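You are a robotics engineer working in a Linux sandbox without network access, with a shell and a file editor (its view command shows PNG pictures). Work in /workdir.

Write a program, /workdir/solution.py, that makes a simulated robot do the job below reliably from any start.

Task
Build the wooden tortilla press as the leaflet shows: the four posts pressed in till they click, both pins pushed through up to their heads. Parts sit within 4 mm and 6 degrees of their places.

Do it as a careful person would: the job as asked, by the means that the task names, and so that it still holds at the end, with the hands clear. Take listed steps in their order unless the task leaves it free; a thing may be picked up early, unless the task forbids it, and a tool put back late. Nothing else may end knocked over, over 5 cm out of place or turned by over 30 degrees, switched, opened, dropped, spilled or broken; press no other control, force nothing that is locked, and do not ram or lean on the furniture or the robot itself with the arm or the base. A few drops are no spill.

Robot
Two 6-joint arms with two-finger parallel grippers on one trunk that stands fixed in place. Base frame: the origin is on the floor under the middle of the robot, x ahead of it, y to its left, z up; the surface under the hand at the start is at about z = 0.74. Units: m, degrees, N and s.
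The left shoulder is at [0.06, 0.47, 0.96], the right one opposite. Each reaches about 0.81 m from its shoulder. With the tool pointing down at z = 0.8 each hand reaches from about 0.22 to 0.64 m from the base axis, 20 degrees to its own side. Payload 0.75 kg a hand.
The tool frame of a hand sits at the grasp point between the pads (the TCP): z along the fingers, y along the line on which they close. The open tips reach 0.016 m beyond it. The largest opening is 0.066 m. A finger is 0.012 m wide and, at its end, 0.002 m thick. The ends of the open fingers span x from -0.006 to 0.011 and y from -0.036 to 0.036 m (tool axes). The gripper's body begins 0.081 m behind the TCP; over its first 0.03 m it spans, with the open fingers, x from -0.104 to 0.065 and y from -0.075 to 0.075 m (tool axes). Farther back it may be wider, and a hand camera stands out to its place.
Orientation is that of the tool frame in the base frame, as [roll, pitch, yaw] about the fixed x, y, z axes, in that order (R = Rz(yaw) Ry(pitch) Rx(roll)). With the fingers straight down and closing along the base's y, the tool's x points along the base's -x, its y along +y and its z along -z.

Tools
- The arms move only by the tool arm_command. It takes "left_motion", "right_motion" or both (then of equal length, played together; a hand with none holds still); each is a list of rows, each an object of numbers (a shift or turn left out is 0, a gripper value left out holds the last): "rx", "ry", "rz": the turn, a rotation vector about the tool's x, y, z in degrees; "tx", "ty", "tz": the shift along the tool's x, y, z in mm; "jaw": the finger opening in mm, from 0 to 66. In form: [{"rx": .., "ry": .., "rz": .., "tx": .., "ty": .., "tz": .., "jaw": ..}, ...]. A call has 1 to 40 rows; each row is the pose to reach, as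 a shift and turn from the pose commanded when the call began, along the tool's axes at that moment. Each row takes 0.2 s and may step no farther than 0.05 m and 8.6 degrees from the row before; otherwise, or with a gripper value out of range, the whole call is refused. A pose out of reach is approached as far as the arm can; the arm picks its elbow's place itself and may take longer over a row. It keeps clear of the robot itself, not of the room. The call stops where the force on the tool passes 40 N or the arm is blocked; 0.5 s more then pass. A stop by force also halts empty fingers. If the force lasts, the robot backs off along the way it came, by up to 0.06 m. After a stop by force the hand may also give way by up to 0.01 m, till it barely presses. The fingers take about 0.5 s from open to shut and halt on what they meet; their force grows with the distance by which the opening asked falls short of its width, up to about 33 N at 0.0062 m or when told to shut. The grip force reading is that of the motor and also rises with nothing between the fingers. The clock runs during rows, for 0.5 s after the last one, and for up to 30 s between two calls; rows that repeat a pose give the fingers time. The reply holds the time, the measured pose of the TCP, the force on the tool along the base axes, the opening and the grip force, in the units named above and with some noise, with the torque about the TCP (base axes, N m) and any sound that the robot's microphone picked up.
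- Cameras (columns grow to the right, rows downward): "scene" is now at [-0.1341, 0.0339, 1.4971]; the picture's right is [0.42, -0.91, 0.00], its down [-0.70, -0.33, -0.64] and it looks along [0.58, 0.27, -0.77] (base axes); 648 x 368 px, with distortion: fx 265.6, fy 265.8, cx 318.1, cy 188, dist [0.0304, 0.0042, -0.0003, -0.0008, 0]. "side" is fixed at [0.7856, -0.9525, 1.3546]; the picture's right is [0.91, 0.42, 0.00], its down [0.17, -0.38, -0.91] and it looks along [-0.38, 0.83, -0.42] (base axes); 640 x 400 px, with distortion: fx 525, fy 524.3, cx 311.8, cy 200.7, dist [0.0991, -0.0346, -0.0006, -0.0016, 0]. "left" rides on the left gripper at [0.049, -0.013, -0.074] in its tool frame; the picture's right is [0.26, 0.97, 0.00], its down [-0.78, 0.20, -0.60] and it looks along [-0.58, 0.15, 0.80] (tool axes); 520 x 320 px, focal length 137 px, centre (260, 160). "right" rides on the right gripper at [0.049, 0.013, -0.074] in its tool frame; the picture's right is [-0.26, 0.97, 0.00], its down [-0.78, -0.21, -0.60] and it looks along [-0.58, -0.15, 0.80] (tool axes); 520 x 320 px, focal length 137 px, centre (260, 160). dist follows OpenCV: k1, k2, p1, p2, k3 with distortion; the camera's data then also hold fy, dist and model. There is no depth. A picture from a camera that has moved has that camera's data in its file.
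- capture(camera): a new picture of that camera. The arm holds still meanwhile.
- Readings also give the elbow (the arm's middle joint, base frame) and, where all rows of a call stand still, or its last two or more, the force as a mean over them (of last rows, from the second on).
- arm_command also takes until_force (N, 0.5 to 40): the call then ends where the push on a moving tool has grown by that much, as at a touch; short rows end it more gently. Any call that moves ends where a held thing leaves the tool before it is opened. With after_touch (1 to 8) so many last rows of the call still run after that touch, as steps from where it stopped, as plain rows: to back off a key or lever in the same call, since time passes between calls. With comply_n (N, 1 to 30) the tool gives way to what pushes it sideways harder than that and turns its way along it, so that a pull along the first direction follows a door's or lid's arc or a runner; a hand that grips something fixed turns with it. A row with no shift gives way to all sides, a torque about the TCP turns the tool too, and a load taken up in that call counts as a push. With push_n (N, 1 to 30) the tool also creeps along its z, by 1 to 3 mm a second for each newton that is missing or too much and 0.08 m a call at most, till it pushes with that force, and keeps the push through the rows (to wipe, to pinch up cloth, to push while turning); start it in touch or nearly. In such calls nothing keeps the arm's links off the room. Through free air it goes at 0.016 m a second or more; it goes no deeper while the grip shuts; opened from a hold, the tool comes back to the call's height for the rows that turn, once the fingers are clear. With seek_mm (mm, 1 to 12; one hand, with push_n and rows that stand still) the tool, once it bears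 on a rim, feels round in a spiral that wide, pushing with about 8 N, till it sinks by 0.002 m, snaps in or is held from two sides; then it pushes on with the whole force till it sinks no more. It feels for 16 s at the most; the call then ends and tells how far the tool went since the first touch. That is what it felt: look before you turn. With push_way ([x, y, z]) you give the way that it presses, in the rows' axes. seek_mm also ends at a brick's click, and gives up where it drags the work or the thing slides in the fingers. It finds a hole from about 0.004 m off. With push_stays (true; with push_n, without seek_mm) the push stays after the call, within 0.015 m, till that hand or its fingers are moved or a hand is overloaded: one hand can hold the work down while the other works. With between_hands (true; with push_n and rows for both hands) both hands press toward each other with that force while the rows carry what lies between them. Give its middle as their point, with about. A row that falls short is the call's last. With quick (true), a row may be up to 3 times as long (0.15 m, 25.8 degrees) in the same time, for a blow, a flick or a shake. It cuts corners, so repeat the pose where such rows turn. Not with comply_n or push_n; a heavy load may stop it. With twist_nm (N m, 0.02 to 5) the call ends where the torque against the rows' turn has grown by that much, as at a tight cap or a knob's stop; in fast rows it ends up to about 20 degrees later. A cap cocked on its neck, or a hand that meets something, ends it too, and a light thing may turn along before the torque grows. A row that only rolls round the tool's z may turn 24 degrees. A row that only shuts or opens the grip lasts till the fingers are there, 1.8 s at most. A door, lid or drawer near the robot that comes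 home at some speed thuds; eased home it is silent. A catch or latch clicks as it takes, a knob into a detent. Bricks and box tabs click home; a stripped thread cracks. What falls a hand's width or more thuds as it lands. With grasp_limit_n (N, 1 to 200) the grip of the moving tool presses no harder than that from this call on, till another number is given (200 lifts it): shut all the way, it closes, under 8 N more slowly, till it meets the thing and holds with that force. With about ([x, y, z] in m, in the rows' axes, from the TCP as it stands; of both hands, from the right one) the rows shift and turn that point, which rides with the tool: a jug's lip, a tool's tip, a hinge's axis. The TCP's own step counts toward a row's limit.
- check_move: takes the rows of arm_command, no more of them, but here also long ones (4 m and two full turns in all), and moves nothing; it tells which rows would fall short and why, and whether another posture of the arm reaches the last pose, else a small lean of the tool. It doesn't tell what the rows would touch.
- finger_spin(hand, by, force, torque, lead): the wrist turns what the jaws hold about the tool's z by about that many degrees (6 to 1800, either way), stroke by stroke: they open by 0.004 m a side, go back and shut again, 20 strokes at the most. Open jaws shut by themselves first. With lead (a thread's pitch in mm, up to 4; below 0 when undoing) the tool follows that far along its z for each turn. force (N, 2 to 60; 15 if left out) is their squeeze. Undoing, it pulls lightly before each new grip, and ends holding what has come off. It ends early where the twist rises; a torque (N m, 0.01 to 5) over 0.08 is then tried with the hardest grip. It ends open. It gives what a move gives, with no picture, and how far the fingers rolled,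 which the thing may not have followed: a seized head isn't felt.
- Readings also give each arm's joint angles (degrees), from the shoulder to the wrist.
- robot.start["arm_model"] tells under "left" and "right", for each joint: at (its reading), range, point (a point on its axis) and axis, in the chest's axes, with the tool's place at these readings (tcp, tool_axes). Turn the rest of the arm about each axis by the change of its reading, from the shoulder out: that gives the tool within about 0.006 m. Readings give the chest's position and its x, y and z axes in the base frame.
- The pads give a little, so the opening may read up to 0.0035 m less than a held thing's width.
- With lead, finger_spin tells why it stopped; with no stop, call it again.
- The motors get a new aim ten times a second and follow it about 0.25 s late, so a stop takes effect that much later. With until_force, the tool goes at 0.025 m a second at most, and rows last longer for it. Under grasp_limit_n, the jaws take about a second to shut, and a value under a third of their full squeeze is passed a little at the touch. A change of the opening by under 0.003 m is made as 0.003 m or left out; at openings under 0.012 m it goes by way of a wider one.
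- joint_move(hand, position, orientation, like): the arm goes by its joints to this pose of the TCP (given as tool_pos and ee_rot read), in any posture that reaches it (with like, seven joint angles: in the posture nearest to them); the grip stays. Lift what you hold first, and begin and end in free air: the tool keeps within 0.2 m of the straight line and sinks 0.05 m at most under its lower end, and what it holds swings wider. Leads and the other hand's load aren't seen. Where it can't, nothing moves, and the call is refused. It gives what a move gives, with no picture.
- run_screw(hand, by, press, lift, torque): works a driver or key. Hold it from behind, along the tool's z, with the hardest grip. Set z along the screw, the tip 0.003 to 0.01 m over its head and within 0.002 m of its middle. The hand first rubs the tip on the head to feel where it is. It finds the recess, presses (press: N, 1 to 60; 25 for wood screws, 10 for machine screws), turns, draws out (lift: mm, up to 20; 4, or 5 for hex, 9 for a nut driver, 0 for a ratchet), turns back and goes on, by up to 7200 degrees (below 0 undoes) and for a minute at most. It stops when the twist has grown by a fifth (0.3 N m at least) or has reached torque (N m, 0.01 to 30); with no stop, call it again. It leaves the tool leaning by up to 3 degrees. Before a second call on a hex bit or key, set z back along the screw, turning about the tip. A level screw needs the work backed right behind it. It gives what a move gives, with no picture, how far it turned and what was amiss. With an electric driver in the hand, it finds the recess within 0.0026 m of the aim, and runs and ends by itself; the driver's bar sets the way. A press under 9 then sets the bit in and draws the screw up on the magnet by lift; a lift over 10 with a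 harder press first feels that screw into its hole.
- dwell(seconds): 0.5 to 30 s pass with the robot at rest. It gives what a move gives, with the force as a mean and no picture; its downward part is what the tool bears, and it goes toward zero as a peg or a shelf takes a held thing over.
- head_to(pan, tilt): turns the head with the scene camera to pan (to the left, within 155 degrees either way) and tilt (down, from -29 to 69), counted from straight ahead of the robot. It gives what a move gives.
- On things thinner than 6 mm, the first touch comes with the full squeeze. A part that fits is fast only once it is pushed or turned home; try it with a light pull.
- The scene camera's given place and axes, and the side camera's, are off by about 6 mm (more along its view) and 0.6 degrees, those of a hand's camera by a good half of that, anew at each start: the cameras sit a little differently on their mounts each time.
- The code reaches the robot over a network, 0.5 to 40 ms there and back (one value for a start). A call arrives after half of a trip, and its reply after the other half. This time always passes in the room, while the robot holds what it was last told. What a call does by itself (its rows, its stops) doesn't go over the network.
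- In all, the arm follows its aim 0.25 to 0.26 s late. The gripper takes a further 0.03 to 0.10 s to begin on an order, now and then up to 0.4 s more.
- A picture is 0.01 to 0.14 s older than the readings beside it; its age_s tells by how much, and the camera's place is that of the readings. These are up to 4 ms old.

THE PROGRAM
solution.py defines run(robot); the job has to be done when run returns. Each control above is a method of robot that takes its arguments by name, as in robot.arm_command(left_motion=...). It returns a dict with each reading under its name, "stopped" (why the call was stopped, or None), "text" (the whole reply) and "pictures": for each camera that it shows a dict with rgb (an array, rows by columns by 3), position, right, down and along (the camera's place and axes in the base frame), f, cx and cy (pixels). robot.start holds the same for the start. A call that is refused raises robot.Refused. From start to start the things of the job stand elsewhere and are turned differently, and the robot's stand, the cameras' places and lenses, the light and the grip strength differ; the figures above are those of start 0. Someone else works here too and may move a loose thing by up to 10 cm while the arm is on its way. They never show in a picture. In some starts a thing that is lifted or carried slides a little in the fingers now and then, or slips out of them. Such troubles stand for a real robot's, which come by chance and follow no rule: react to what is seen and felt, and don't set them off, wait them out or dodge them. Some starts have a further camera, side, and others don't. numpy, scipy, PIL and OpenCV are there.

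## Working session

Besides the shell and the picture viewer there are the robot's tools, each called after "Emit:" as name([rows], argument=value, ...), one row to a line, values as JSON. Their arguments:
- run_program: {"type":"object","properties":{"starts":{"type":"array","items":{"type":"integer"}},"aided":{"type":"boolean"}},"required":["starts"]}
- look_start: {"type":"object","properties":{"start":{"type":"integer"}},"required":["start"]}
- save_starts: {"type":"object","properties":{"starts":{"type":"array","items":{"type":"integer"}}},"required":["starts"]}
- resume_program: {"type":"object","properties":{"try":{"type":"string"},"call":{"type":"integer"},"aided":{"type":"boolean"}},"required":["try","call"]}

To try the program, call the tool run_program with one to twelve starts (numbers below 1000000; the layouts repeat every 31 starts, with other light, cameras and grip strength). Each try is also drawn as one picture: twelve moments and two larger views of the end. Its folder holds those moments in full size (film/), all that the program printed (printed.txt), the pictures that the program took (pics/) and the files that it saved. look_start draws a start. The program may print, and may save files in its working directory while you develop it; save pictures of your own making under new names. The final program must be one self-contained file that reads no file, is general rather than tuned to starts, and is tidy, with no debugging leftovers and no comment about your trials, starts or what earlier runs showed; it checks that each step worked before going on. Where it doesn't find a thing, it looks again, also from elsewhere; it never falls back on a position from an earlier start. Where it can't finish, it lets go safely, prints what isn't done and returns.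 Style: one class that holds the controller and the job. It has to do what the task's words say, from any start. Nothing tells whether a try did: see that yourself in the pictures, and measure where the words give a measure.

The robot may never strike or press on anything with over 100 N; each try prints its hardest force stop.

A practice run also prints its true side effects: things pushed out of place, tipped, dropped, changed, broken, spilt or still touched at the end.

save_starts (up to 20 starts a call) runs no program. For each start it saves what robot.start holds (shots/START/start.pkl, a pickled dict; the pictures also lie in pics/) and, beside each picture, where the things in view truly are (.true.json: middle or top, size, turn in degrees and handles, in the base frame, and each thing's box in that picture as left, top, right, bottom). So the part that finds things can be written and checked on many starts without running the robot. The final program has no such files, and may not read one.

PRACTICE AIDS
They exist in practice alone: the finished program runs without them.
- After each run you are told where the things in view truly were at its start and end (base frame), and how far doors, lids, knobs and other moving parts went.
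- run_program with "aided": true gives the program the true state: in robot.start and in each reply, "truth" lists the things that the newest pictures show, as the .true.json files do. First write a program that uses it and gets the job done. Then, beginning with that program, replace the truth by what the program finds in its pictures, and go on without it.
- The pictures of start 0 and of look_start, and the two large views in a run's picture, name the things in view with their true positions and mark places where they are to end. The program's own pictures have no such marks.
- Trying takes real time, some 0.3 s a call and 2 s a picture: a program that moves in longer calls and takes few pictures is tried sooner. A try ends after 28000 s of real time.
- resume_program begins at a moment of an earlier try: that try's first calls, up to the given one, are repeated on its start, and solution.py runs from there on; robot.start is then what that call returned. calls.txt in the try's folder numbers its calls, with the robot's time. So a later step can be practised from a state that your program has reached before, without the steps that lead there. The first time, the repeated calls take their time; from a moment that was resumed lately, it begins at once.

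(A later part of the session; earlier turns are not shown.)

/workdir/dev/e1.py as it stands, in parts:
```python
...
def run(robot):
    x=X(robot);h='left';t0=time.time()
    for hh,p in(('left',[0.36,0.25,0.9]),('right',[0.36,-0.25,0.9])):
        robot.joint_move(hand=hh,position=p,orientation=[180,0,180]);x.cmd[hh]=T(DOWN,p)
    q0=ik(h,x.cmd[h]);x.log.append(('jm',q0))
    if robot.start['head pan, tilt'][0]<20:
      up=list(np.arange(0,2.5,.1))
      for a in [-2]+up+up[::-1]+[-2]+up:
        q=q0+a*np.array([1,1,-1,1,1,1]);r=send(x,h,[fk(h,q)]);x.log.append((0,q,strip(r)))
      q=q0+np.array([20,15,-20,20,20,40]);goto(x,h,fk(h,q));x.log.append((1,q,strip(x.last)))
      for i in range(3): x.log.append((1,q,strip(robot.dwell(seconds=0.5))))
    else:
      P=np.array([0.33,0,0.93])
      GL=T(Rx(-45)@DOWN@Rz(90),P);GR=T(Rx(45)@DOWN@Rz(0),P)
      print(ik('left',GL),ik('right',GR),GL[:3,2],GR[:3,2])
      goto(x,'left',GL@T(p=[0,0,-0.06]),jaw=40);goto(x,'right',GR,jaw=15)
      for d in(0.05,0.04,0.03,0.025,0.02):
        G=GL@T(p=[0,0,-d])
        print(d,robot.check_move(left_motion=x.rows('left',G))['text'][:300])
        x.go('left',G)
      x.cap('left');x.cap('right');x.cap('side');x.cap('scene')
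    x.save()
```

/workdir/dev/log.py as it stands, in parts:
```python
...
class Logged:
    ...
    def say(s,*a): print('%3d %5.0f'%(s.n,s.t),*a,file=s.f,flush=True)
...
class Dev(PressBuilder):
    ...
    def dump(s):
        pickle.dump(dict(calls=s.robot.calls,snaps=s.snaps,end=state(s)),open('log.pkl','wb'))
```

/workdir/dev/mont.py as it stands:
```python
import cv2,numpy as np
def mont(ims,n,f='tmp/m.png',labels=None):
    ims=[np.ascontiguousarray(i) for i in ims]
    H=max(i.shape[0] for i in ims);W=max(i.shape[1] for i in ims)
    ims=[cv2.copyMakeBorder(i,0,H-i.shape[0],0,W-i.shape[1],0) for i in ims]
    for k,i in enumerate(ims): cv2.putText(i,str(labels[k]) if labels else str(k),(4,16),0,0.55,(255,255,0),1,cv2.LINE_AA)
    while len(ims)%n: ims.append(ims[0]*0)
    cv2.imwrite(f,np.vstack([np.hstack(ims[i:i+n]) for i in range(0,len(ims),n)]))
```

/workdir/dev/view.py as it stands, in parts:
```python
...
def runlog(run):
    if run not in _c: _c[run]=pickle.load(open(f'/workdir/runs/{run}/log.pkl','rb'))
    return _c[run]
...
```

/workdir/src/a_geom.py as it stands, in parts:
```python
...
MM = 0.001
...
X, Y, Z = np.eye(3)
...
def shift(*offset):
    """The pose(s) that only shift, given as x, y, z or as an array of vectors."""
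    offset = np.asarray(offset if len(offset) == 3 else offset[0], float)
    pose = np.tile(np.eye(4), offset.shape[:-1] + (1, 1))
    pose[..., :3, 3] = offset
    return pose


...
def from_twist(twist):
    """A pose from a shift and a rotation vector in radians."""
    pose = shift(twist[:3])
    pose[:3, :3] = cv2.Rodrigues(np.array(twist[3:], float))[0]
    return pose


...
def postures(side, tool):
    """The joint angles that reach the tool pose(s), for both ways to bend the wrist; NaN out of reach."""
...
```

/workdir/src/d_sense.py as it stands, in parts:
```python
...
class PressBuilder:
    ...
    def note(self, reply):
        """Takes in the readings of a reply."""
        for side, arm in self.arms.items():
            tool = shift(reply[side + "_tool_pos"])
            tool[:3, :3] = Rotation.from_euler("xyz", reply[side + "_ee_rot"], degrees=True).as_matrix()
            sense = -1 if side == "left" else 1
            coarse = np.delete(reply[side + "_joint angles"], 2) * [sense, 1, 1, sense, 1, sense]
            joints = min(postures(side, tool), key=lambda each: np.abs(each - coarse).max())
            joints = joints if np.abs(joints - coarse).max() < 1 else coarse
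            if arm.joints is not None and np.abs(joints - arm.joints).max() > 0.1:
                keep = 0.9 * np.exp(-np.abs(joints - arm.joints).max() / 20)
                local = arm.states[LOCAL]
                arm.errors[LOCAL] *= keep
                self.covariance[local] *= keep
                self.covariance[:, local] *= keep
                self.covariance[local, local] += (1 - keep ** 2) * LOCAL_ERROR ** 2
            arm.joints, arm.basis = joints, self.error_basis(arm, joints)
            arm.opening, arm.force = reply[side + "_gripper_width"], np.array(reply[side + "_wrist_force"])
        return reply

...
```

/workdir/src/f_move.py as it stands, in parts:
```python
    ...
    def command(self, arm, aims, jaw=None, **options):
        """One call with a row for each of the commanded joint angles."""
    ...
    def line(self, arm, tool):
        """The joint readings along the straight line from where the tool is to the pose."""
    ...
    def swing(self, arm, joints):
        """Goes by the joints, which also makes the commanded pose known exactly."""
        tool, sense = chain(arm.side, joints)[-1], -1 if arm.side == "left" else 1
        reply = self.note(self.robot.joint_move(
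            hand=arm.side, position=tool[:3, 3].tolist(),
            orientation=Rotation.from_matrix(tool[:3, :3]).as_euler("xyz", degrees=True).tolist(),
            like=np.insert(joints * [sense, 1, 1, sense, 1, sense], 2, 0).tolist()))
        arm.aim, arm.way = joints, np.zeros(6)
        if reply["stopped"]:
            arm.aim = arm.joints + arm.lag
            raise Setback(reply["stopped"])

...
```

View /workdir/tmp/m.png

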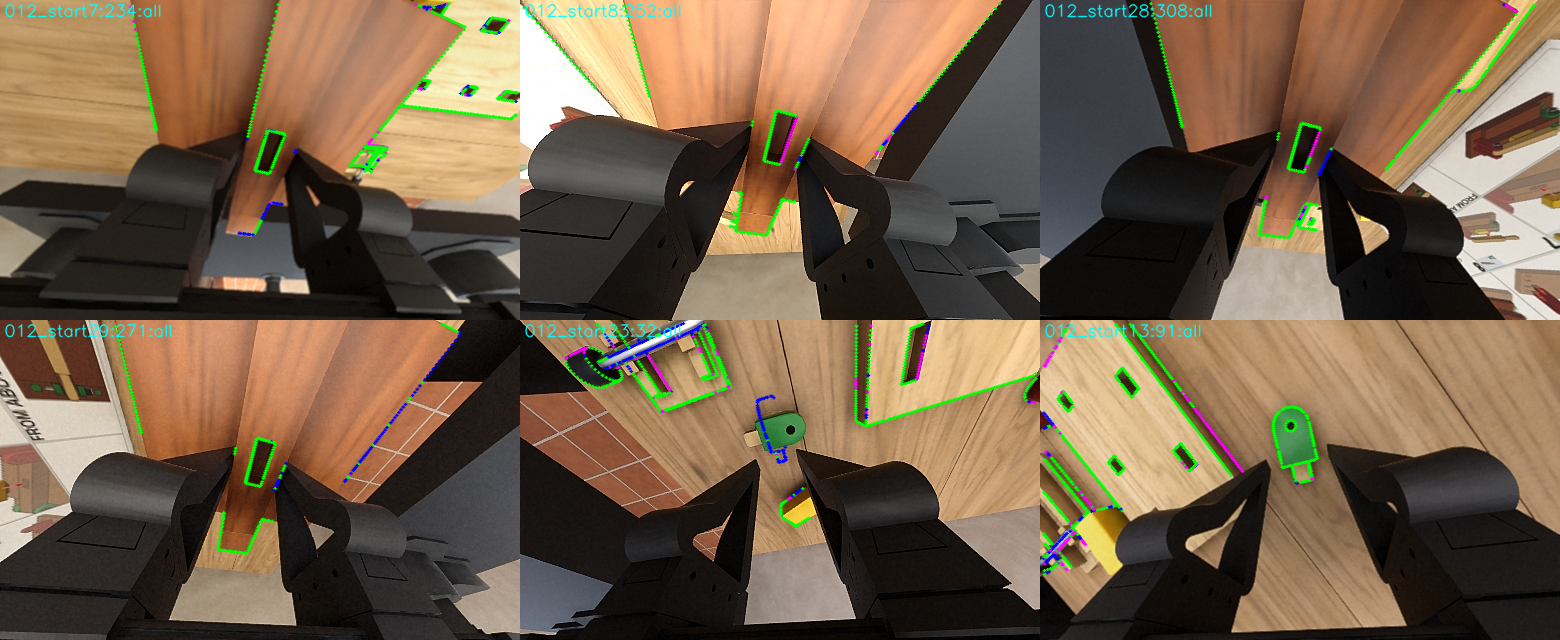

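```bash
cd /workdir && sed -n '/enter/,/DONE/p' runs/012_start28/log.txt | head -42 | cut -c1-170; sed -n '/enter/,/DONE/p' runs/012_start29/log.txt | head -26 | cut -c1-170
```

```text
 45    70 enter 
 46    71   settle 1 calls miss [ 1.1 -0.6 -1.4] [ 0.1  0.1 -0. ]
 47    71   look left *base:0.97/351(0.3mm 0.1d) *short_post:0.88/32(0.2mm 0.1d)
 52    76   settle 5 calls miss [-0.3  0.3 -0.5] [-0.1 -0.2 -0. ]
 53    77   adv to 9 F0: off [-2.4 -1.3 16.2] rot [ 0.4 -0.6 -0.1] F [2.  0.6 7.4] w 14.5
 54    78   adv to 6 F2: off [-2.9 -1.9 16.1] rot [ 0.5 -0.7 -0. ] F [ 6.1  2.4 12.2] w 14.5
 55    79   adv to 22 F0: off [ 1.4  1.1 17.7] rot [-0.2  0.4 -0. ] F [ 2.2  0.7 -0.1] w 14.5
 59    82   settle 4 calls miss [0.2 0.1 0.5] [-0.2  0.1 -0.1]
 60    82   look left *base:0.96/355(0.3mm 0.1d) *short_post:0.84/32(0.2mm 0.2d)
 64    86   settle 4 calls miss [ 0.  -0.2  0.1] [-0.1 -0.  -0.3]
 65    87   adv to 9 F0: off [-2.5 -1.1 16. ] rot [ 0.3 -0.4 -0.1] F [ 0.1 -0.9  9.9] w 14.5
 66    88   adv to 6 F2: off [-2.6 -1.2 16.1] rot [ 0.4 -0.4 -0.2] F [ 4.   2.  13.1] w 14.5
 67    90   adv to 22 F0: off [ 1.   0.5 20.7] rot [-0.2  0.4 -0.1] F [-0.4 -0.8 -0.5] w 14.5
 68    90   settle 1 calls miss [-0.1  0.3 -0.7] [-0.1 -0.2 -0. ]
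 69    90   look left *base:0.96/354(0.3mm 0.0d) *short_post:0.91/32(0.2mm 0.2d)
 70    92   settle 1 calls miss [-0.  -0.7 -0.4] [ 0.1  0.1 -0. ]
 71    93   adv to 9 F0: off [-0.6 -3.4 16.3] rot [ 0.6 -0.2 -0.1] F [ 1.7 -0.3  9.6] w 14.5
 72    94   adv to 6 F2: off [-1.2 -3.6 16.3] rot [ 0.6 -0.3 -0.1] F [ 5.6  2.4 12.9] w 14.5
 73    96   adv to 22 F0: off [ 0.5  0.5 20. ] rot [-0.1  0.4 -0.1] F [ 0.2 -0.1 -0.6] w 14.5
 75    97   settle 2 calls miss [ 0.6  0.3 -0.1] [ 0.1  0.2 -0.3]
 76    97   look left *base:0.96/351(0.3mm 0.0d) *short_post:1.00/31(1.7mm 1.9d)
 78    99   settle 2 calls miss [0.2 0.2 0.1] [-0.1  0.3 -0.1]
 79   101   adv to 9 F0: off [-1.2  1.6 14.4] rot [ 0.4 -0.4 -0.4] F [6.2 2.  8.1] w 14.5
 80   102   adv to 6 F2: off [-1.4  1.5 14.3] rot [ 0.4 -0.4 -0.2] F [ 9.9  5.5 11.7] w 14.5
 81   104   adv to 22 F0: off [ 2.6  2.4 19.6] rot [-0.3  0.5  0.1] F [-0.7 -0.8 -1. ] w 14.5
 83   105   settle 2 calls miss [ 0.5 -0.7 -0.7] [0.2 0.2 0.3]
 84   105   look left *base:0.96/353(0.2mm 0.1d) *short_post:1.00/31(0.6mm 0.6d)
 89   110   settle 5 calls miss [-2.2  1.   1.9] [-0.5 -0.3  0.2]
 90   111   adv to 9 F0: off [ 0.6 -0.   9.7] rot [-0.  -0.2 -0.3] F [-1.2 -1.4  1.9] w 14.5
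 91   111   look left *base:0.94/365(0.3mm 0.0d) *short_post:1.00/31(0.3mm 0.3d)
 91   111 drive   
 92   112   adv to 0 F4: off [ 1.1  0.3 -1.3] rot [0.2 0.1 0.1] F [7.1 3.4 5.2] w 14.5
 93   113    !! arm_command None ['heard: snap']
 93   113   adv to 0 F12: off [ 1.6  0.3 -2.1] rot [0.  0.3 0.2] F [ 4.   2.9 14. ] w 14.5
 94   113   look left *base:0.94/373(0.2mm 0.0d) *short_post:1.00/31(0.1mm 0.3d)
 94   113 let_go left base
 98   117   look left *base:0.96/396(0.4mm 0.1d) *short_post:0.97/38(0.5mm 0.3d)
 98   117 DONE green post 1 [ 1.2  0.5 -2.5]
140   184 enter 
141   186   settle 1 calls miss [ 0.5 -0.1  0.2] [-0.2  0.2 -0.1]
142   186   look right *base:0.94/153(0.5mm 0.1d) *short_post:0.78/36(0.2mm 0.1d) tall_post:0.10/54
146   189   settle 4 calls miss [-0.2  0.4  0.5] [0.1 0.  0.3]
 54    81 enter 
 56    83   settle 2 calls miss [-0.2  0.5 -0. ] [-0.1  0.2 -0.1]
 57    83   look left *base:0.96/240(0.5mm 0.1d) *short_post:1.00/29(1.7mm 1.4d)
 62    87   settle 5 calls miss [ 1.1  0.8 -0.3] [ 0.  -0.  -0.1]
 63    88   adv to 9 F0: off [ 0.4  3.8 14.2] rot [ 0.7 -0.3 -0.1] F [-0.1 -2.4  9.7] w 14.6
 64    90   adv to 6 F2: off [ 0.9  4.8 13.9] rot [ 1.  -0.3 -0.1] F [-1.  -3.9 18.2] w 14.6
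 65    91   adv to 22 F0: off [ 0.4 -0.3 22. ] rot [-0.1  0.   0. ] F [-0.   0.2  0.1] w 14.6
 65    91   settle 0 calls miss [0.4 0.3 0.1] [-0.1 -0.  -0. ]
 66    91   look left *base:0.96/205(0.5mm 0.1d) *short_post:0.97/29(0.6mm 0.4d)
 71    96   settle 5 calls miss [-0.4 -0.4 -0.4] [0.1 0.1 0.1]
 72    97   adv to 9 F0: off [-0.4  0.6 10.6] rot [ 0.1 -0.   0.2] F [-0.7  0.4  1.2] w 14.6
 73    97   look left *base:0.96/206(0.5mm 0.1d) *short_post:0.93/30(0.5mm 0.1d)
 73    97 drive   
 74    98   adv to 0 F4: off [-0.7 -0.4 -0.6] rot [-0.  -0.  -0.2] F [-1.3  1.5  3.5] w 14.6
 75    99   adv to 0 F12: off [-0.9 -0.4 -0.9] rot [-0.1  0.4 -0.1] F [-0.5 -0.4  9.8] w 14.6
 76   100   adv to 0 F18: off [-0.8 -0.5 -0.9] rot [-0.1  0.4 -0.5] F [2.2 5.5 7.1] w 14.6
 77   100   adv to 0 F24: off [-0.8 -0.5 -1.1] rot [ 0.2  0.3 -0.5] F [ 2.8  5.5 12.4] w 14.6
 78   101   adv to 0 F30: off [-0.9 -0.6 -1.1] rot [ 0.2  0.3 -0.5] F [ 3.5  5.  13.4] w 14.6
 79   101   look left *base:0.95/208(0.5mm 0.2d) *short_post:1.00/30(0.3mm 0.3d)
 79   101 let_go left base
 83   105   look left *base:0.90/244(0.5mm 0.1d) *short_post:1.00/34(0.5mm 1.2d)
 83   105 DONE green post 1 [-1.2 -0.1 -0.9]
117   150 enter 
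118   151   settle 1 calls miss [0.3 1.7 0.2] [-0.3 -0.1  0.1]
119   151   look left *base:1.00/150(0.5mm 0.1d) *short_post:1.00/30(0.2mm 0.2d)
122   154   settle 3 calls miss [-0.5  0.1  0.6] [ 0.   0.  -0.2]
```

```bash
cd /workdir && cat > dev/joints.py <<'E'
# replays the commanded poses of runs: table of (aim, joints before, joints after, rows)
from dev.view import *
def joints_of(side,r):
    tool=shift(r[side+'_tool_pos']);tool[:3,:3]=Rotation.from_euler('xyz',r[side+'_ee_rot'],degrees=True).as_matrix()
    s=-1 if side=='left' else 1;c=np.delete(r[side+'_joint angles'],2)*[s,1,1,s,1,s]
    return min(postures(side,tool),key=lambda e:np.abs(e-c).max()),tool
def replay(run):
    cmd={};q={};out=[]
    for n,name,kw,r in runlog(run)['calls']:
        if name=='capture': continue
        for side in('left','right'):
            j,tool=joints_of(side,r)
            if name=='joint_move' and kw['hand']==side:
                T=shift(kw['position']);T[:3,:3]=Rotation.from_euler('xyz',kw['orientation'],degrees=True).as_matrix();cmd[side]=T
            rows=kw.get(side+'_motion')
            if rows and side in cmd:
                Ts=[cmd[side]@from_twist(np.r_[np.array([w.get(k,0) for k in('tx','ty','tz')])*MM,np.radians([w.get(k,0) for k in('rx','ry','rz')])]) for w in rows]
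                A=np.array([min(postures(side,T),key=lambda e:np.abs(e-j).max()) for T in [cmd[side]]+Ts]);cmd[side]=Ts[-1] if not r['stopped'] else tool
                out.append(Record(run=run,n=n,side=side,A=A,q0=q[side],q=j,r=r,kw=kw))
            elif side in cmd and side in q: out.append(Record(run=run,n=n,side=side,A=None,q0=q[side],q=j,r=r,kw=kw))
            q[side]=j
    return out
E
cat > tmp/j1.py <<'E'
from dev.joints import *
np.set_printoptions(suppress=True,precision=2,linewidth=220)
for run,a,b in(('012_start29',56,79),('012_start28',46,56)):
  for c in replay(run):
    if c.A is not None and a<=c.n<=b: print(c.n,len(c.A)-1,'dAim',c.A[-1]-c.A[0],'dq',c.q-c.q0,'e',c.A[-1]-c.q,c.r[c.side+'_wrist_force'])
  print(c.q)
E
./py tmp/j1.py
```

```text
56 1 dAim [-0.65  0.31 -0.66 -0.32 -0.07  0.04] dq [ 0.03  0.4  -0.02 -0.5  -0.18  0.26] e [-0.4  -0.24 -0.9  -0.01 -0.13  0.31] [-3.6, 1.6, 0.8]
58 1 dAim [ 1.24  0.16  0.79 -1.62 -0.63  1.77] dq [ 0.59  0.19 -0.   -1.52 -0.61  1.7 ] e [ 0.25 -0.27 -0.1  -0.1  -0.14  0.38] [0.5, -0.5, 1.9]
59 1 dAim [-0.02 -0.    0.08  0.01  0.01 -0.  ] dq [-0.01 -0.    0.05 -0.   -0.05 -0.01] e [ 0.24 -0.27 -0.07 -0.09 -0.08  0.38] [1.4, -0.3, 0.5]
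60 1 dAim [-0.01 -0.    0.05  0.01  0.23  0.  ] dq [ 0.03  0.2   0.09 -0.09  0.32  0.1 ] e [ 0.2  -0.48 -0.11  0.02 -0.17  0.29] [-1.0, 0.2, 0.9]
61 2 dAim [-0.62 -1.36 -0.01  0.16 -0.26 -0.82] dq [-0.28 -0.21  0.14  0.26 -0.6  -0.46] e [-0.15 -1.62 -0.26 -0.09  0.18 -0.08] [3.3, 0.3, 0.3]
62 1 dAim [ 0.65  0.01 -0.73 -0.16  0.26  0.85] dq [ 0.02 -0.11 -0.05 -0.07  0.35 -0.04] e [ 0.49 -1.51 -0.93 -0.18  0.09  0.81] [-0.6, -0.5, -0.1]
63 4 dAim [ 0.14  2.52  0.99 -0.1  -1.75  0.35] dq [ 0.35  0.76  0.03 -0.18 -1.53  0.78] e [ 0.28  0.25  0.03 -0.1  -0.14  0.37] [-2.4, 0.1, 9.7]
64 2 dAim [-0.58  0.56  0.21  0.04 -0.48 -0.75] dq [-0.08  0.02  0.06  0.11 -0.36 -0.16] e [-0.21  0.79  0.19 -0.17 -0.25 -0.22] [-3.9, 1.0, 18.2]
65 5 dAim [ 0.   -3.38 -1.4   0.04  2.73 -0.14] dq [-0.11 -1.   -0.36  0.04  2.49 -0.36] e [-0.11 -1.58 -0.85 -0.17 -0.01 -0.01] [0.2, 0.0, 0.1]
67 2 dAim [ 0.71  1.52  0.89 -0.43 -0.77  1.24] dq [ 0.13  0.13  0.3  -0.26 -0.89  0.41] e [ 0.47 -0.2  -0.26 -0.33  0.11  0.83] [0.1, -0.7, 1.3]
68 1 dAim [ 0.04  0.11 -0.02 -0.11  0.16  0.1 ] dq [ 0.12  0.31  0.24 -0.36  0.01  0.28] e [ 0.4  -0.4  -0.51 -0.09  0.26  0.66] [-1.6, 0.2, 1.0]
69 2 dAim [-0.62 -1.28 -0.73  0.25  0.07 -0.87] dq [-0.09  0.05 -0.74  0.19  0.62 -0.33] e [-0.14 -1.73 -0.5  -0.03 -0.29  0.12] [0.4, 1.4, 0.3]
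70 1 dAim [ 0.03 -0.12  0.67  0.   -0.35  0.84] dq [-0.01 -0.32  0.23  0.01 -0.72  0.37] e [-0.1  -1.53 -0.06 -0.04  0.08  0.59] [4.7, -1.2, -0.1]
71 2 dAim [ 0.59  1.3   0.16 -0.01  0.2  -0.75] dq [ 0.15  0.07  0.26 -0.05  0.19  0.1 ] e [ 0.34 -0.3  -0.16  0.01  0.09 -0.25] [2.0, -0.2, 1.3]
72 3 dAim [-0.58  1.31  0.37 -0.04 -1.75 -0.06] dq [ 0.01  1.13  0.3  -0.04 -1.44 -0.23] e [-0.24 -0.11 -0.08  0.   -0.22 -0.09] [0.4, 0.7, 1.2]
74 3 dAim [-0.06  1.55  0.44  0.08 -1.39  0.71] dq [-0.03  1.42  0.45 -0.11 -1.77  0.39] e [-0.27  0.01 -0.09  0.19  0.16  0.23] [1.5, 1.3, 3.5]
75 1 dAim [ 0.    0.66 -0.01  0.26  0.18 -0.75] dq [-0.23  0.14 -0.21  0.52  0.26 -0.7 ] e [-0.04  0.53  0.11 -0.07  0.08  0.18] [-0.4, 0.5, 9.8]
76 1 dAim [ 0.52 -0.74  0.79  0.06 -0.06  0.75] dq [-0.   -0.01  0.02 -0.01  0.    0.4 ] e [ 0.48 -0.2   0.88  0.    0.02  0.52] [5.5, -2.3, 7.1]
77 1 dAim [ 0.    0.5   0.33  0.2   0.05 -0.75] dq [ 0.01 -0.16  0.35 -0.03 -0.5   0.03] e [ 0.47  0.46  0.87  0.23  0.57 -0.26] [5.5, -2.9, 12.4]
78 1 dAim [ 0.    0.5  -0.12  0.19  0.16  0.  ] dq [ 0.01 -0.02  0.03 -0.   -0.01  0.01] e [ 0.47  0.98  0.71  0.42  0.74 -0.27] [5.0, -3.6, 13.4]
[  9.43   2.66  56.05  -0.18 111.19   1.44]
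46 3 dAim [-0.    1.59  2.16  0.36 -3.28 -0.62] dq [-0.05  1.78  0.8   0.57 -2.58 -0.84] e [-0.19 -0.51 -0.12 -0.02 -0.35 -0.32] [1.3, 1.1, 1.0]
48 1 dAim [ 0.    0.15  0.51 -0.15 -0.56  0.  ] dq [-0.03  0.06  0.71  0.04 -0.91 -0.04] e [-0.15 -0.43 -0.32 -0.21  0.   -0.27] [1.2, -1.3, 1.4]
49 1 dAim [ 0.58  0.03 -0.02 -0.06  0.55  0.45] dq [ 0.07  0.17  0.19 -0.15  0.19 -0.  ] e [ 0.35 -0.57 -0.53 -0.12  0.37  0.18] [0.9, -2.1, 0.8]
50 2 dAim [-0.01 -0.87 -0.98  0.18  0.04  0.06] dq [ 0.09 -0.   -0.44  0.18  0.35  0.06] e [ 0.25 -1.44 -1.07 -0.12  0.06  0.19] [-2.2, 4.5, -0.6]
51 1 dAim [-0.56 -0.08  0.89 -0.17 -0.49  0.03] dq [-0.01 -0.05  0.42 -0.29 -0.67  0.05] e [-0.3  -1.47 -0.6   0.    0.24  0.18] [3.7, -6.2, 0.6]
52 1 dAim [-0.06 -0.05 -0.8   0.18  0.39  0.01] dq [-0.13  0.09 -0.61  0.2   0.87 -0.07] e [-0.24 -1.6  -0.78 -0.02 -0.24  0.25] [-2.3, 4.3, 0.6]
53 4 dAim [ 0.02  1.56  1.3  -0.01 -1.61  0.06] dq [-0.01 -0.04  0.73  0.04 -1.63  0.08] e [-0.21 -0.   -0.21 -0.08 -0.21  0.22] [-0.6, 2.0, 7.4]
54 2 dAim [-0.    0.48  0.28 -0.08 -0.38  0.01] dq [ 0.01  0.04 -0.07  0.04 -0.11  0.  ] e [-0.22  0.43  0.14 -0.2  -0.48  0.22] [-2.3, 6.1, 12.2]
55 5 dAim [ 0.   -2.34 -1.5  -0.02  2.12 -0.  ] dq [-0.01  0.02 -0.37 -0.06  1.65 -0.01] e [-0.21 -1.93 -0.99 -0.16 -0.01  0.23] [-0.7, 2.2, -0.1]
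56 1 dAim [-0. -0. -0. -0. -0.  0.] dq [ 0.    0.02 -0.14 -0.05  0.03  0.01] e [-0.21 -1.96 -0.85 -0.11 -0.05  0.22] [-1.2, 1.9, -0.9]
[  9.36   3.94  53.35   0.41 111.72  -0.28]
```

```bash
cd /workdir && cat > tmp/j2.py <<'E'
from dev.joints import *
import matplotlib;matplotlib.use('Agg');import matplotlib.pyplot as plt
np.set_printoptions(suppress=True,precision=2,linewidth=220)
C=replay('012_start29')
idle=np.array([c.q-c.q0 for c in C if c.A is None and c.side=='right' and 'left_motion' in c.kw]);print('idle',idle.std(0),np.percentile(np.abs(idle),90,axis=0))
still=np.array([c.q-c.q0 for c in C if c.A is not None and np.abs(c.A-c.A[0]).max()<1e-3]);print('still',len(still),still.std(0))
C=[c for c in C if c.A is not None and c.side=='left' and c.n<260]
fig,ax=plt.subplots(2,6,figsize=(20,8))
for j in range(6):
    dq=np.array([c.q[j]-c.q0[j] for c in C]);e=np.array([c.A[-1,j]-c.q[j] for c in C]);last=np.array([c.A[-1,j]-c.A[-2,j] for c in C]);F=np.array([c.r['left_wrist_force'][2] for c in C])
    ok=F<5
    ax[0,j].scatter(np.arcsinh(dq*3)[ok],e[ok],s=9,c=np.array([c.n for c in C])[ok]);ax[1,j].scatter(np.arcsinh(3*last)[ok],e[ok],s=9,c=np.sign(dq)[ok]);ax[0,j].grid();ax[1,j].grid()
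plt.tight_layout();plt.savefig('tmp/m.png',dpi=75)
E
./py tmp/j2.py
```

```text
Traceback (most recent call last):
  File "/workdir/tmp/j2.py", line 2, in <module>
    import matplotlib;matplotlib.use('Agg');import matplotlib.pyplot as plt
    ^^^^^^^^^^^^^^^^^
ModuleNotFoundError: No module named 'matplotlib'
```

```bash
cd /workdir && cat >> dev/mont.py <<'E'
def scatter(x,y,c=None,w=330,h=300,xl=None,yl=None,grid=(1,.25)):
    x,y=np.array(x),np.array(y);xl=xl or (x.min()-.1,x.max()+.1);yl=yl or (np.percentile(y,1)-.1,np.percentile(y,99)+.1);im=np.zeros((h,w,3),np.uint8)
    X=lambda v:int((v-xl[0])/(xl[1]-xl[0])*w);Y=lambda v:int(h-(v-yl[0])/(yl[1]-yl[0])*h)
    for g in range(-60,61):
        col=(130,)*3 if g==0 else (55,)*3;cv2.line(im,(X(g*grid[0]),0),(X(g*grid[0]),h),col);cv2.line(im,(0,Y(g*grid[1])),(w,Y(g*grid[1])),col)
    c=np.zeros(len(x)) if c is None else np.array(c,float);c=(c-c.min())/(np.ptp(c)+1e-9);cm=cv2.applyColorMap((40+c*200).astype(np.uint8)[:,None],cv2.COLORMAP_JET)[:,0]
    for a,b,k in zip(x,y,cm): cv2.circle(im,(X(a),Y(b)),2,k.tolist(),-1)
    return im
E
cat > tmp/j2.py <<'E'
from dev.joints import *
from dev.mont import scatter
np.set_printoptions(suppress=True,precision=2,linewidth=220)
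C=replay('012_start29')
idle=np.array([c.q-c.q0 for c in C if c.A is None and c.side=='right' and 'left_motion' in c.kw]);print('idle',idle.std(0),np.percentile(np.abs(idle),90,axis=0))
still=np.array([c.q-c.q0 for c in C if c.A is not None and np.abs(c.A-c.A[0]).max()<1e-3]);print('still',len(still),still.std(0))
C=[c for c in C if c.A is not None and c.side=='left' and c.n<260]
a,b=[],[]
for j in range(6):
    dq=np.array([c.q[j]-c.q0[j] for c in C]);e=np.array([c.A[-1,j]-c.q[j] for c in C]);last=np.array([c.A[-1,j]-c.A[-2,j] for c in C]);F=np.array([c.r['left_wrist_force'][2] for c in C])
    ok=F<5
    a.append(scatter(np.arcsinh(dq*3)[ok],e[ok],np.array([c.n for c in C])[ok],270));b.append(scatter(np.arcsinh(3*last)[ok],e[ok],np.sign(dq)[ok],270))
mont(a+b,6)
E
./py tmp/j2.py
```

```text
idle [0.03 0.06 0.07 0.05 0.07 0.05] [0.04 0.07 0.09 0.04 0.12 0.09]
still 19 [0.06 0.06 0.08 0.17 0.18 0.18]
```

View /workdir/tmp/m.png

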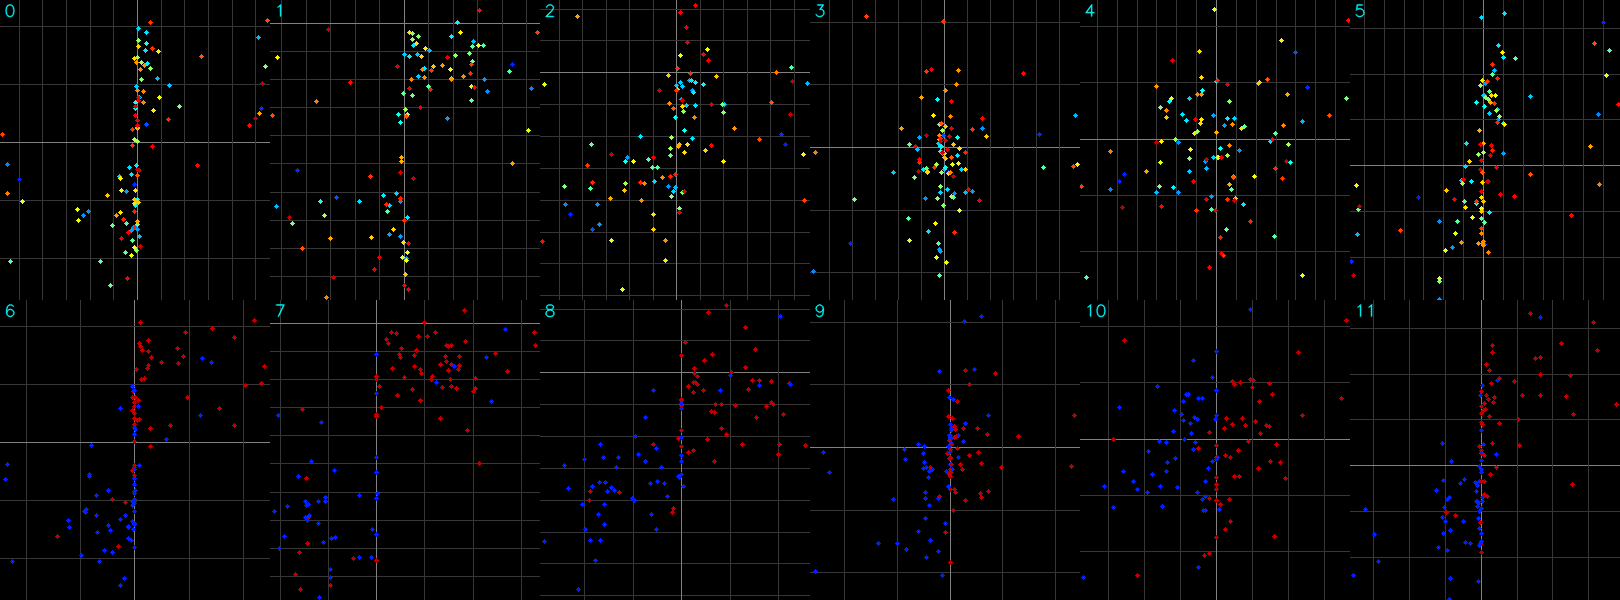

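```bash
cd /workdir && cat > dev/e4.py <<'E'

def run(robot):
    b=Dev(robot);np.set_printoptions(precision=2)
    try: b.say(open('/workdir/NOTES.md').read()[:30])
    except Exception as e: b.say(repr(e))
    a=b.arms['left'];b.swing(a,np.array([-20,5,60,0,105,0.]))
    def cmd(rows,tag):
        q=a.joints;b.command(a,rows);b.say(tag,'dq',a.joints-q,'e',a.aim-a.joints,b.robot.last['left_tool_pos'],b.robot.last['left_ee_rot'])
    def dw():
        q=a.joints;b.note(b.robot.dwell(seconds=.5));b.say('dwell','dq',a.joints-q)
    for i in range(5): cmd([a.aim],'zero')
    dw();dw()
    for i in range(3): cmd([a.aim]*4,'zero4')
    d=np.array([0,.5,.15,0,-.65,0])
    for i in range(5): cmd([a.aim+d],'step');dw()
    for i in range(8): cmd([a.aim+[0,0,0,0,.15,0]],'pitch')
    for i in range(6): cmd([a.aim-d*k/4 for k in(1,2,3,4)],'slow')
    for i in range(8): cmd([a.aim+[.15,0,0,0,0,0]],'waist')
    b.dump()
E
./mk dev/truth.py dev/log.py dev/e4.py
```

```text
(no output)
```

Emit:
run_program(starts=[29], aided=true)

```text
start 29: the program ran to its end; ended at 41 s after 43 calls; force stops 0; side effects: none; picture: runs/013_start29/film.png
truly, at the start (base frame, m): press base middle [0.448, 0.246, 0.751], turned -91.0 degrees; top plate middle [0.422, 0.597, 0.763], turned -101.0 degrees; pressure block middle [0.586, 0.21, 0.757], turned -38.0 degrees; press lever middle [0.374, 0.428, 0.752], turned 173.0 degrees; steel pin middle [0.357, 0.017, 0.764], turned -82.0 degrees; steel pin middle [0.368, -0.054, 0.764], turned -81.0 degrees; short post middle [0.296, 0.142, 0.747], turned 173.0 degrees; short post middle [0.516, -0.207, 0.747], turned 44.0 degrees; tall post middle [0.582, 0.322, 0.747], turned 175.0 degrees; tall post middle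 [0.362, -0.215, 0.747], turned 65.0 degrees; pin rest middle [0.367, -0.018, 0.752], turned -82.0 degrees; slotted board middle [0.52, -0.04, 0.75], turned -90.0 degrees
truly, at the end (base frame, m): press base middle [0.448, 0.246, 0.751], turned -91.0 degrees; top plate middle [0.422, 0.597, 0.763], turned -101.0 degrees; pressure block middle [0.586, 0.21, 0.757], turned -38.0 degrees; press lever middle [0.374, 0.428, 0.752], turned 173.0 degrees; steel pin middle [0.357, 0.017, 0.764], turned -82.0 degrees; steel pin middle [0.368, -0.054, 0.764], turned -81.0 degrees; short post middle [0.296, 0.142, 0.747], turned 173.0 degrees; short post middle [0.516, -0.207, 0.747], turned 44.0 degrees; tall post middle [0.582, 0.322, 0.747], turned 175.0 degrees; tall post middle [0.362, -0.215, 0.747], turned 65.0 degrees; pin rest middle [0.367, -0.018, 0.752], turned -82.0 degrees; slotted board middle [0.52, -0.04, 0.75], turned -90.0 degrees
```

```bash
cd /workdir; cut -c1-170 runs/013_start29/log.txt
```

```text
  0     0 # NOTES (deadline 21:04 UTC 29
  2     2 zero dq [ 0.04  0.12 -0.13 -0.02  0.02  0.13] e [ 0.38 -0.18 -1.24 -0.06  0.21  0.36] [0.4274, 0.3337, 1.176] [-180.0, 8.8, 160.0]
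  3     3 zero dq [ 0.01  0.03 -0.06 -0.    0.03  0.01] e [ 0.38 -0.21 -1.18 -0.06  0.18  0.36] [0.4275, 0.3337, 1.1761] [-180.0, 8.8, 160.0]
  4     4 zero dq [ 0.    0.01 -0.03  0.    0.02  0.  ] e [ 0.38 -0.22 -1.14 -0.06  0.16  0.36] [0.4275, 0.3337, 1.1762] [-180.0, 8.8, 160.0]
  5     4 zero dq [ 0.02  0.02 -0.05 -0.    0.03  0.02] e [ 0.36 -0.24 -1.09 -0.06  0.13  0.34] [0.4276, 0.3338, 1.1763] [-180.0, 8.8, 160.0]
  6     5 zero dq [-0.    0.02 -0.03  0.02  0.01 -0.1 ] e [ 0.36 -0.26 -1.06 -0.07  0.12  0.44] [0.4277, 0.3338, 1.1763] [180.0, 8.8, 160.1]
  7     6 dwell dq [ 0.02 -0.06  0.07 -0.   -0.11  0.02]
  8     7 dwell dq [ 0.    0.01 -0.03  0.    0.02  0.  ]
  9     9 zero4 dq [ 0.03  0.04 -0.08 -0.    0.03  0.02] e [ 0.32 -0.25 -1.02 -0.07  0.17  0.39] [0.428, 0.334, 1.1766] [180.0, 8.9, 160.1]
 10    10 zero4 dq [ 0.01  0.03 -0.06 -0.    0.03  0.01] e [ 0.31 -0.29 -0.96 -0.07  0.14  0.39] [0.4281, 0.334, 1.1767] [180.0, 8.9, 160.1]
 11    11 zero4 dq [ 0.01  0.   -0.02 -0.    0.02  0.01] e [ 0.29 -0.29 -0.93 -0.06  0.12  0.37] [0.4281, 0.3341, 1.1768] [180.0, 8.9, 160.1]
 12    12 step dq [ 0.02  0.44 -0.18 -0.   -0.37  0.01] e [ 0.28 -0.23 -0.61 -0.06 -0.16  0.36] [0.4311, 0.3331, 1.1749] [-180.0, 9.0, 160.1]
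 13    13 dwell dq [ 0.01 -0.07  0.13 -0.   -0.16  0.  ]
 14    14 step dq [-0.05  0.39  0.03  0.01 -0.62 -0.04] e [ 0.32 -0.04 -0.62 -0.07 -0.04  0.4 ] [0.4344, 0.3316, 1.1723] [-180.0, 9.3, 160.1]
 15    15 dwell dq [ 0.02  0.    0.02 -0.   -0.02  0.02]
 16    16 step dq [ 0.02  0.52  0.14 -0.   -0.86  0.02] e [ 0.28 -0.06 -0.62 -0.06  0.19  0.36] [0.4389, 0.3302, 1.1683] [-180.0, 9.5, 160.1]
 17    17 dwell dq [ 0.01 -0.05  0.14 -0.   -0.1   0.01]
 18    17 step dq [-0.04  0.83 -0.15  0.   -0.28 -0.04] e [ 0.31 -0.35 -0.47 -0.07 -0.09  0.39] [0.4427, 0.3286, 1.163] [180.0, 9.1, 160.1]
 19    18 dwell dq [ 0.01  0.01  0.   -0.   -0.02  0.01]
 20    19 step dq [ 0.05  0.36  0.01 -0.01 -0.68  0.05] e [ 0.25 -0.22 -0.33 -0.06 -0.04  0.33] [0.4463, 0.3277, 1.1606] [180.0, 9.4, 160.1]
 21    20 dwell dq [ 0.01  0.    0.04 -0.   -0.04  0.  ]
 22    21 pitch dq [-0.02  0.01  0.25  0.   -0.15 -0.02] e [ 0.27 -0.24 -0.62 -0.06  0.3   0.35] [0.4465, 0.3275, 1.1591] [180.0, 9.3, 160.1]
 23    22 pitch dq [ 0.   -0.01  0.23 -0.   -0.12 -0.  ] e [ 0.27 -0.22 -0.84 -0.06  0.57  0.35] [0.4465, 0.3275, 1.158] [-180.0, 9.2, 160.1]
 24    22 pitch dq [ 0.01 -0.05  0.1  -0.   -0.06  0.01] e [ 0.26 -0.18 -0.95 -0.06  0.77  0.34] [0.4464, 0.3276, 1.1578] [-180.0, 9.2, 160.1]
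 25    23 pitch dq [ 0.05  0.59 -0.56 -0.02  1.37  0.04] e [ 0.21 -0.76 -0.39 -0.04 -0.45  0.3 ] [0.4448, 0.3285, 1.1559] [180.0, 7.8, 160.1]
 26    24 pitch dq [ 0.01 -0.03  0.03 -0.   -0.1   0.01] e [ 0.2  -0.73 -0.42 -0.04 -0.19  0.29] [0.445, 0.3285, 1.156] [-180.0, 7.9, 160.1]
 27    25 pitch dq [0. 0. 0. 0. 0. 0.] e [ 0.2  -0.73 -0.42 -0.04 -0.04  0.29] [0.445, 0.3285, 1.156] [-180.0, 7.9, 160.1]
 28    26 pitch dq [ 0.01  0.02 -0.03 -0.    0.01  0.  ] e [ 0.19 -0.75 -0.39 -0.04  0.1   0.28] [0.4451, 0.3285, 1.156] [-180.0, 7.9, 160.1]
 29    26 pitch dq [-0.05  0.01 -0.21  0.    0.7  -0.04] e [ 0.24 -0.77 -0.18 -0.05 -0.45  0.33] [0.4431, 0.3289, 1.1567] [-180.0, 7.4, 160.1]
 30    28 slow dq [ 0.02  0.08 -0.12 -0.01  0.64  0.02] e [ 0.22 -1.35 -0.21 -0.04 -0.44  0.31] [0.4415, 0.3296, 1.1565] [180.0, 6.8, 160.1]
 31    29 slow dq [ 0.01 -0.04  0.03 -0.    0.51  0.01] e [ 0.22 -1.81 -0.39 -0.04 -0.3   0.31] [0.4397, 0.3303, 1.1564] [-180.0, 6.3, 160.1]
 32    30 slow dq [ 0.04 -0.72 -0.09 -0.    0.61  0.04] e [ 0.18 -1.6  -0.45 -0.03 -0.26  0.27] [0.4356, 0.3321, 1.1617] [-180.0, 6.5, 160.1]
 33    32 slow dq [-0.   -0.61  0.05  0.    0.46 -0.  ] e [ 0.18 -1.49 -0.64 -0.03 -0.07  0.27] [0.432, 0.3334, 1.1655] [-180.0, 6.6, 160.1]
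 34    33 slow dq [ 0.   -0.39 -0.13 -0.    0.72  0.  ] e [ 0.18 -1.6  -0.66 -0.03 -0.14  0.27] [0.4285, 0.3347, 1.1686] [-180.0, 6.4, 160.1]
 35    34 slow dq [ 0.01 -0.32 -0.46 -0.    0.87  0.01] e [ 0.16 -1.78 -0.35 -0.03 -0.37  0.25] [0.4252, 0.336, 1.1728] [180.0, 6.3, 160.1]
 36    35 waist dq [-0.01 -0.06  0.02  0.    0.04 -0.01] e [ 0.32 -1.72 -0.38 -0.03 -0.41  0.26] [0.4248, 0.3361, 1.1731] [180.0, 6.3, 160.1]
 37    36 waist dq [ 0.01  0.01 -0.06 -0.    0.05  0.01] e [ 0.46 -1.73 -0.32 -0.03 -0.45  0.25] [0.4248, 0.3362, 1.1733] [180.0, 6.3, 160.1]
 38    37 waist dq [ 0.19 -0.25  0.03  0.08 -0.27  0.22] e [ 0.41 -1.47 -0.34 -0.11 -0.18  0.03] [0.4253, 0.3377, 1.175] [179.9, 6.8, 160.1]
 39    38 waist dq [ 0.15  0.02 -0.09  0.01  0.07 -0.05] e [ 0.41 -1.49 -0.26 -0.12 -0.25  0.08] [0.4256, 0.3387, 1.1753] [179.9, 6.8, 160.3]
 40    38 waist dq [ 0.15  0.03 -0.02  0.01 -0.01 -0.05] e [ 0.42 -1.52 -0.24 -0.13 -0.24  0.13] [0.4261, 0.3396, 1.1752] [179.9, 6.8, 160.5]
 41    39 waist dq [ 0.17  0.01 -0.08 -0.01  0.07  0.07] e [ 0.39 -1.53 -0.16 -0.12 -0.31  0.06] [0.4264, 0.3407, 1.1755] [179.9, 6.8, 160.6]
 42    40 waist dq [ 0.14 -0.21  0.11  0.01 -0.3  -0.06] e [ 0.4  -1.32 -0.27 -0.12 -0.01  0.12] [0.4268, 0.3416, 1.1765] [179.9, 7.2, 160.8]
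 43    41 waist dq [ 0.2  -0.02  0.01 -0.1   0.01 -0.03] e [ 0.35 -1.3  -0.28 -0.02 -0.02  0.15] [0.427, 0.3426, 1.1766] [-180.0, 7.2, 161.0]
```

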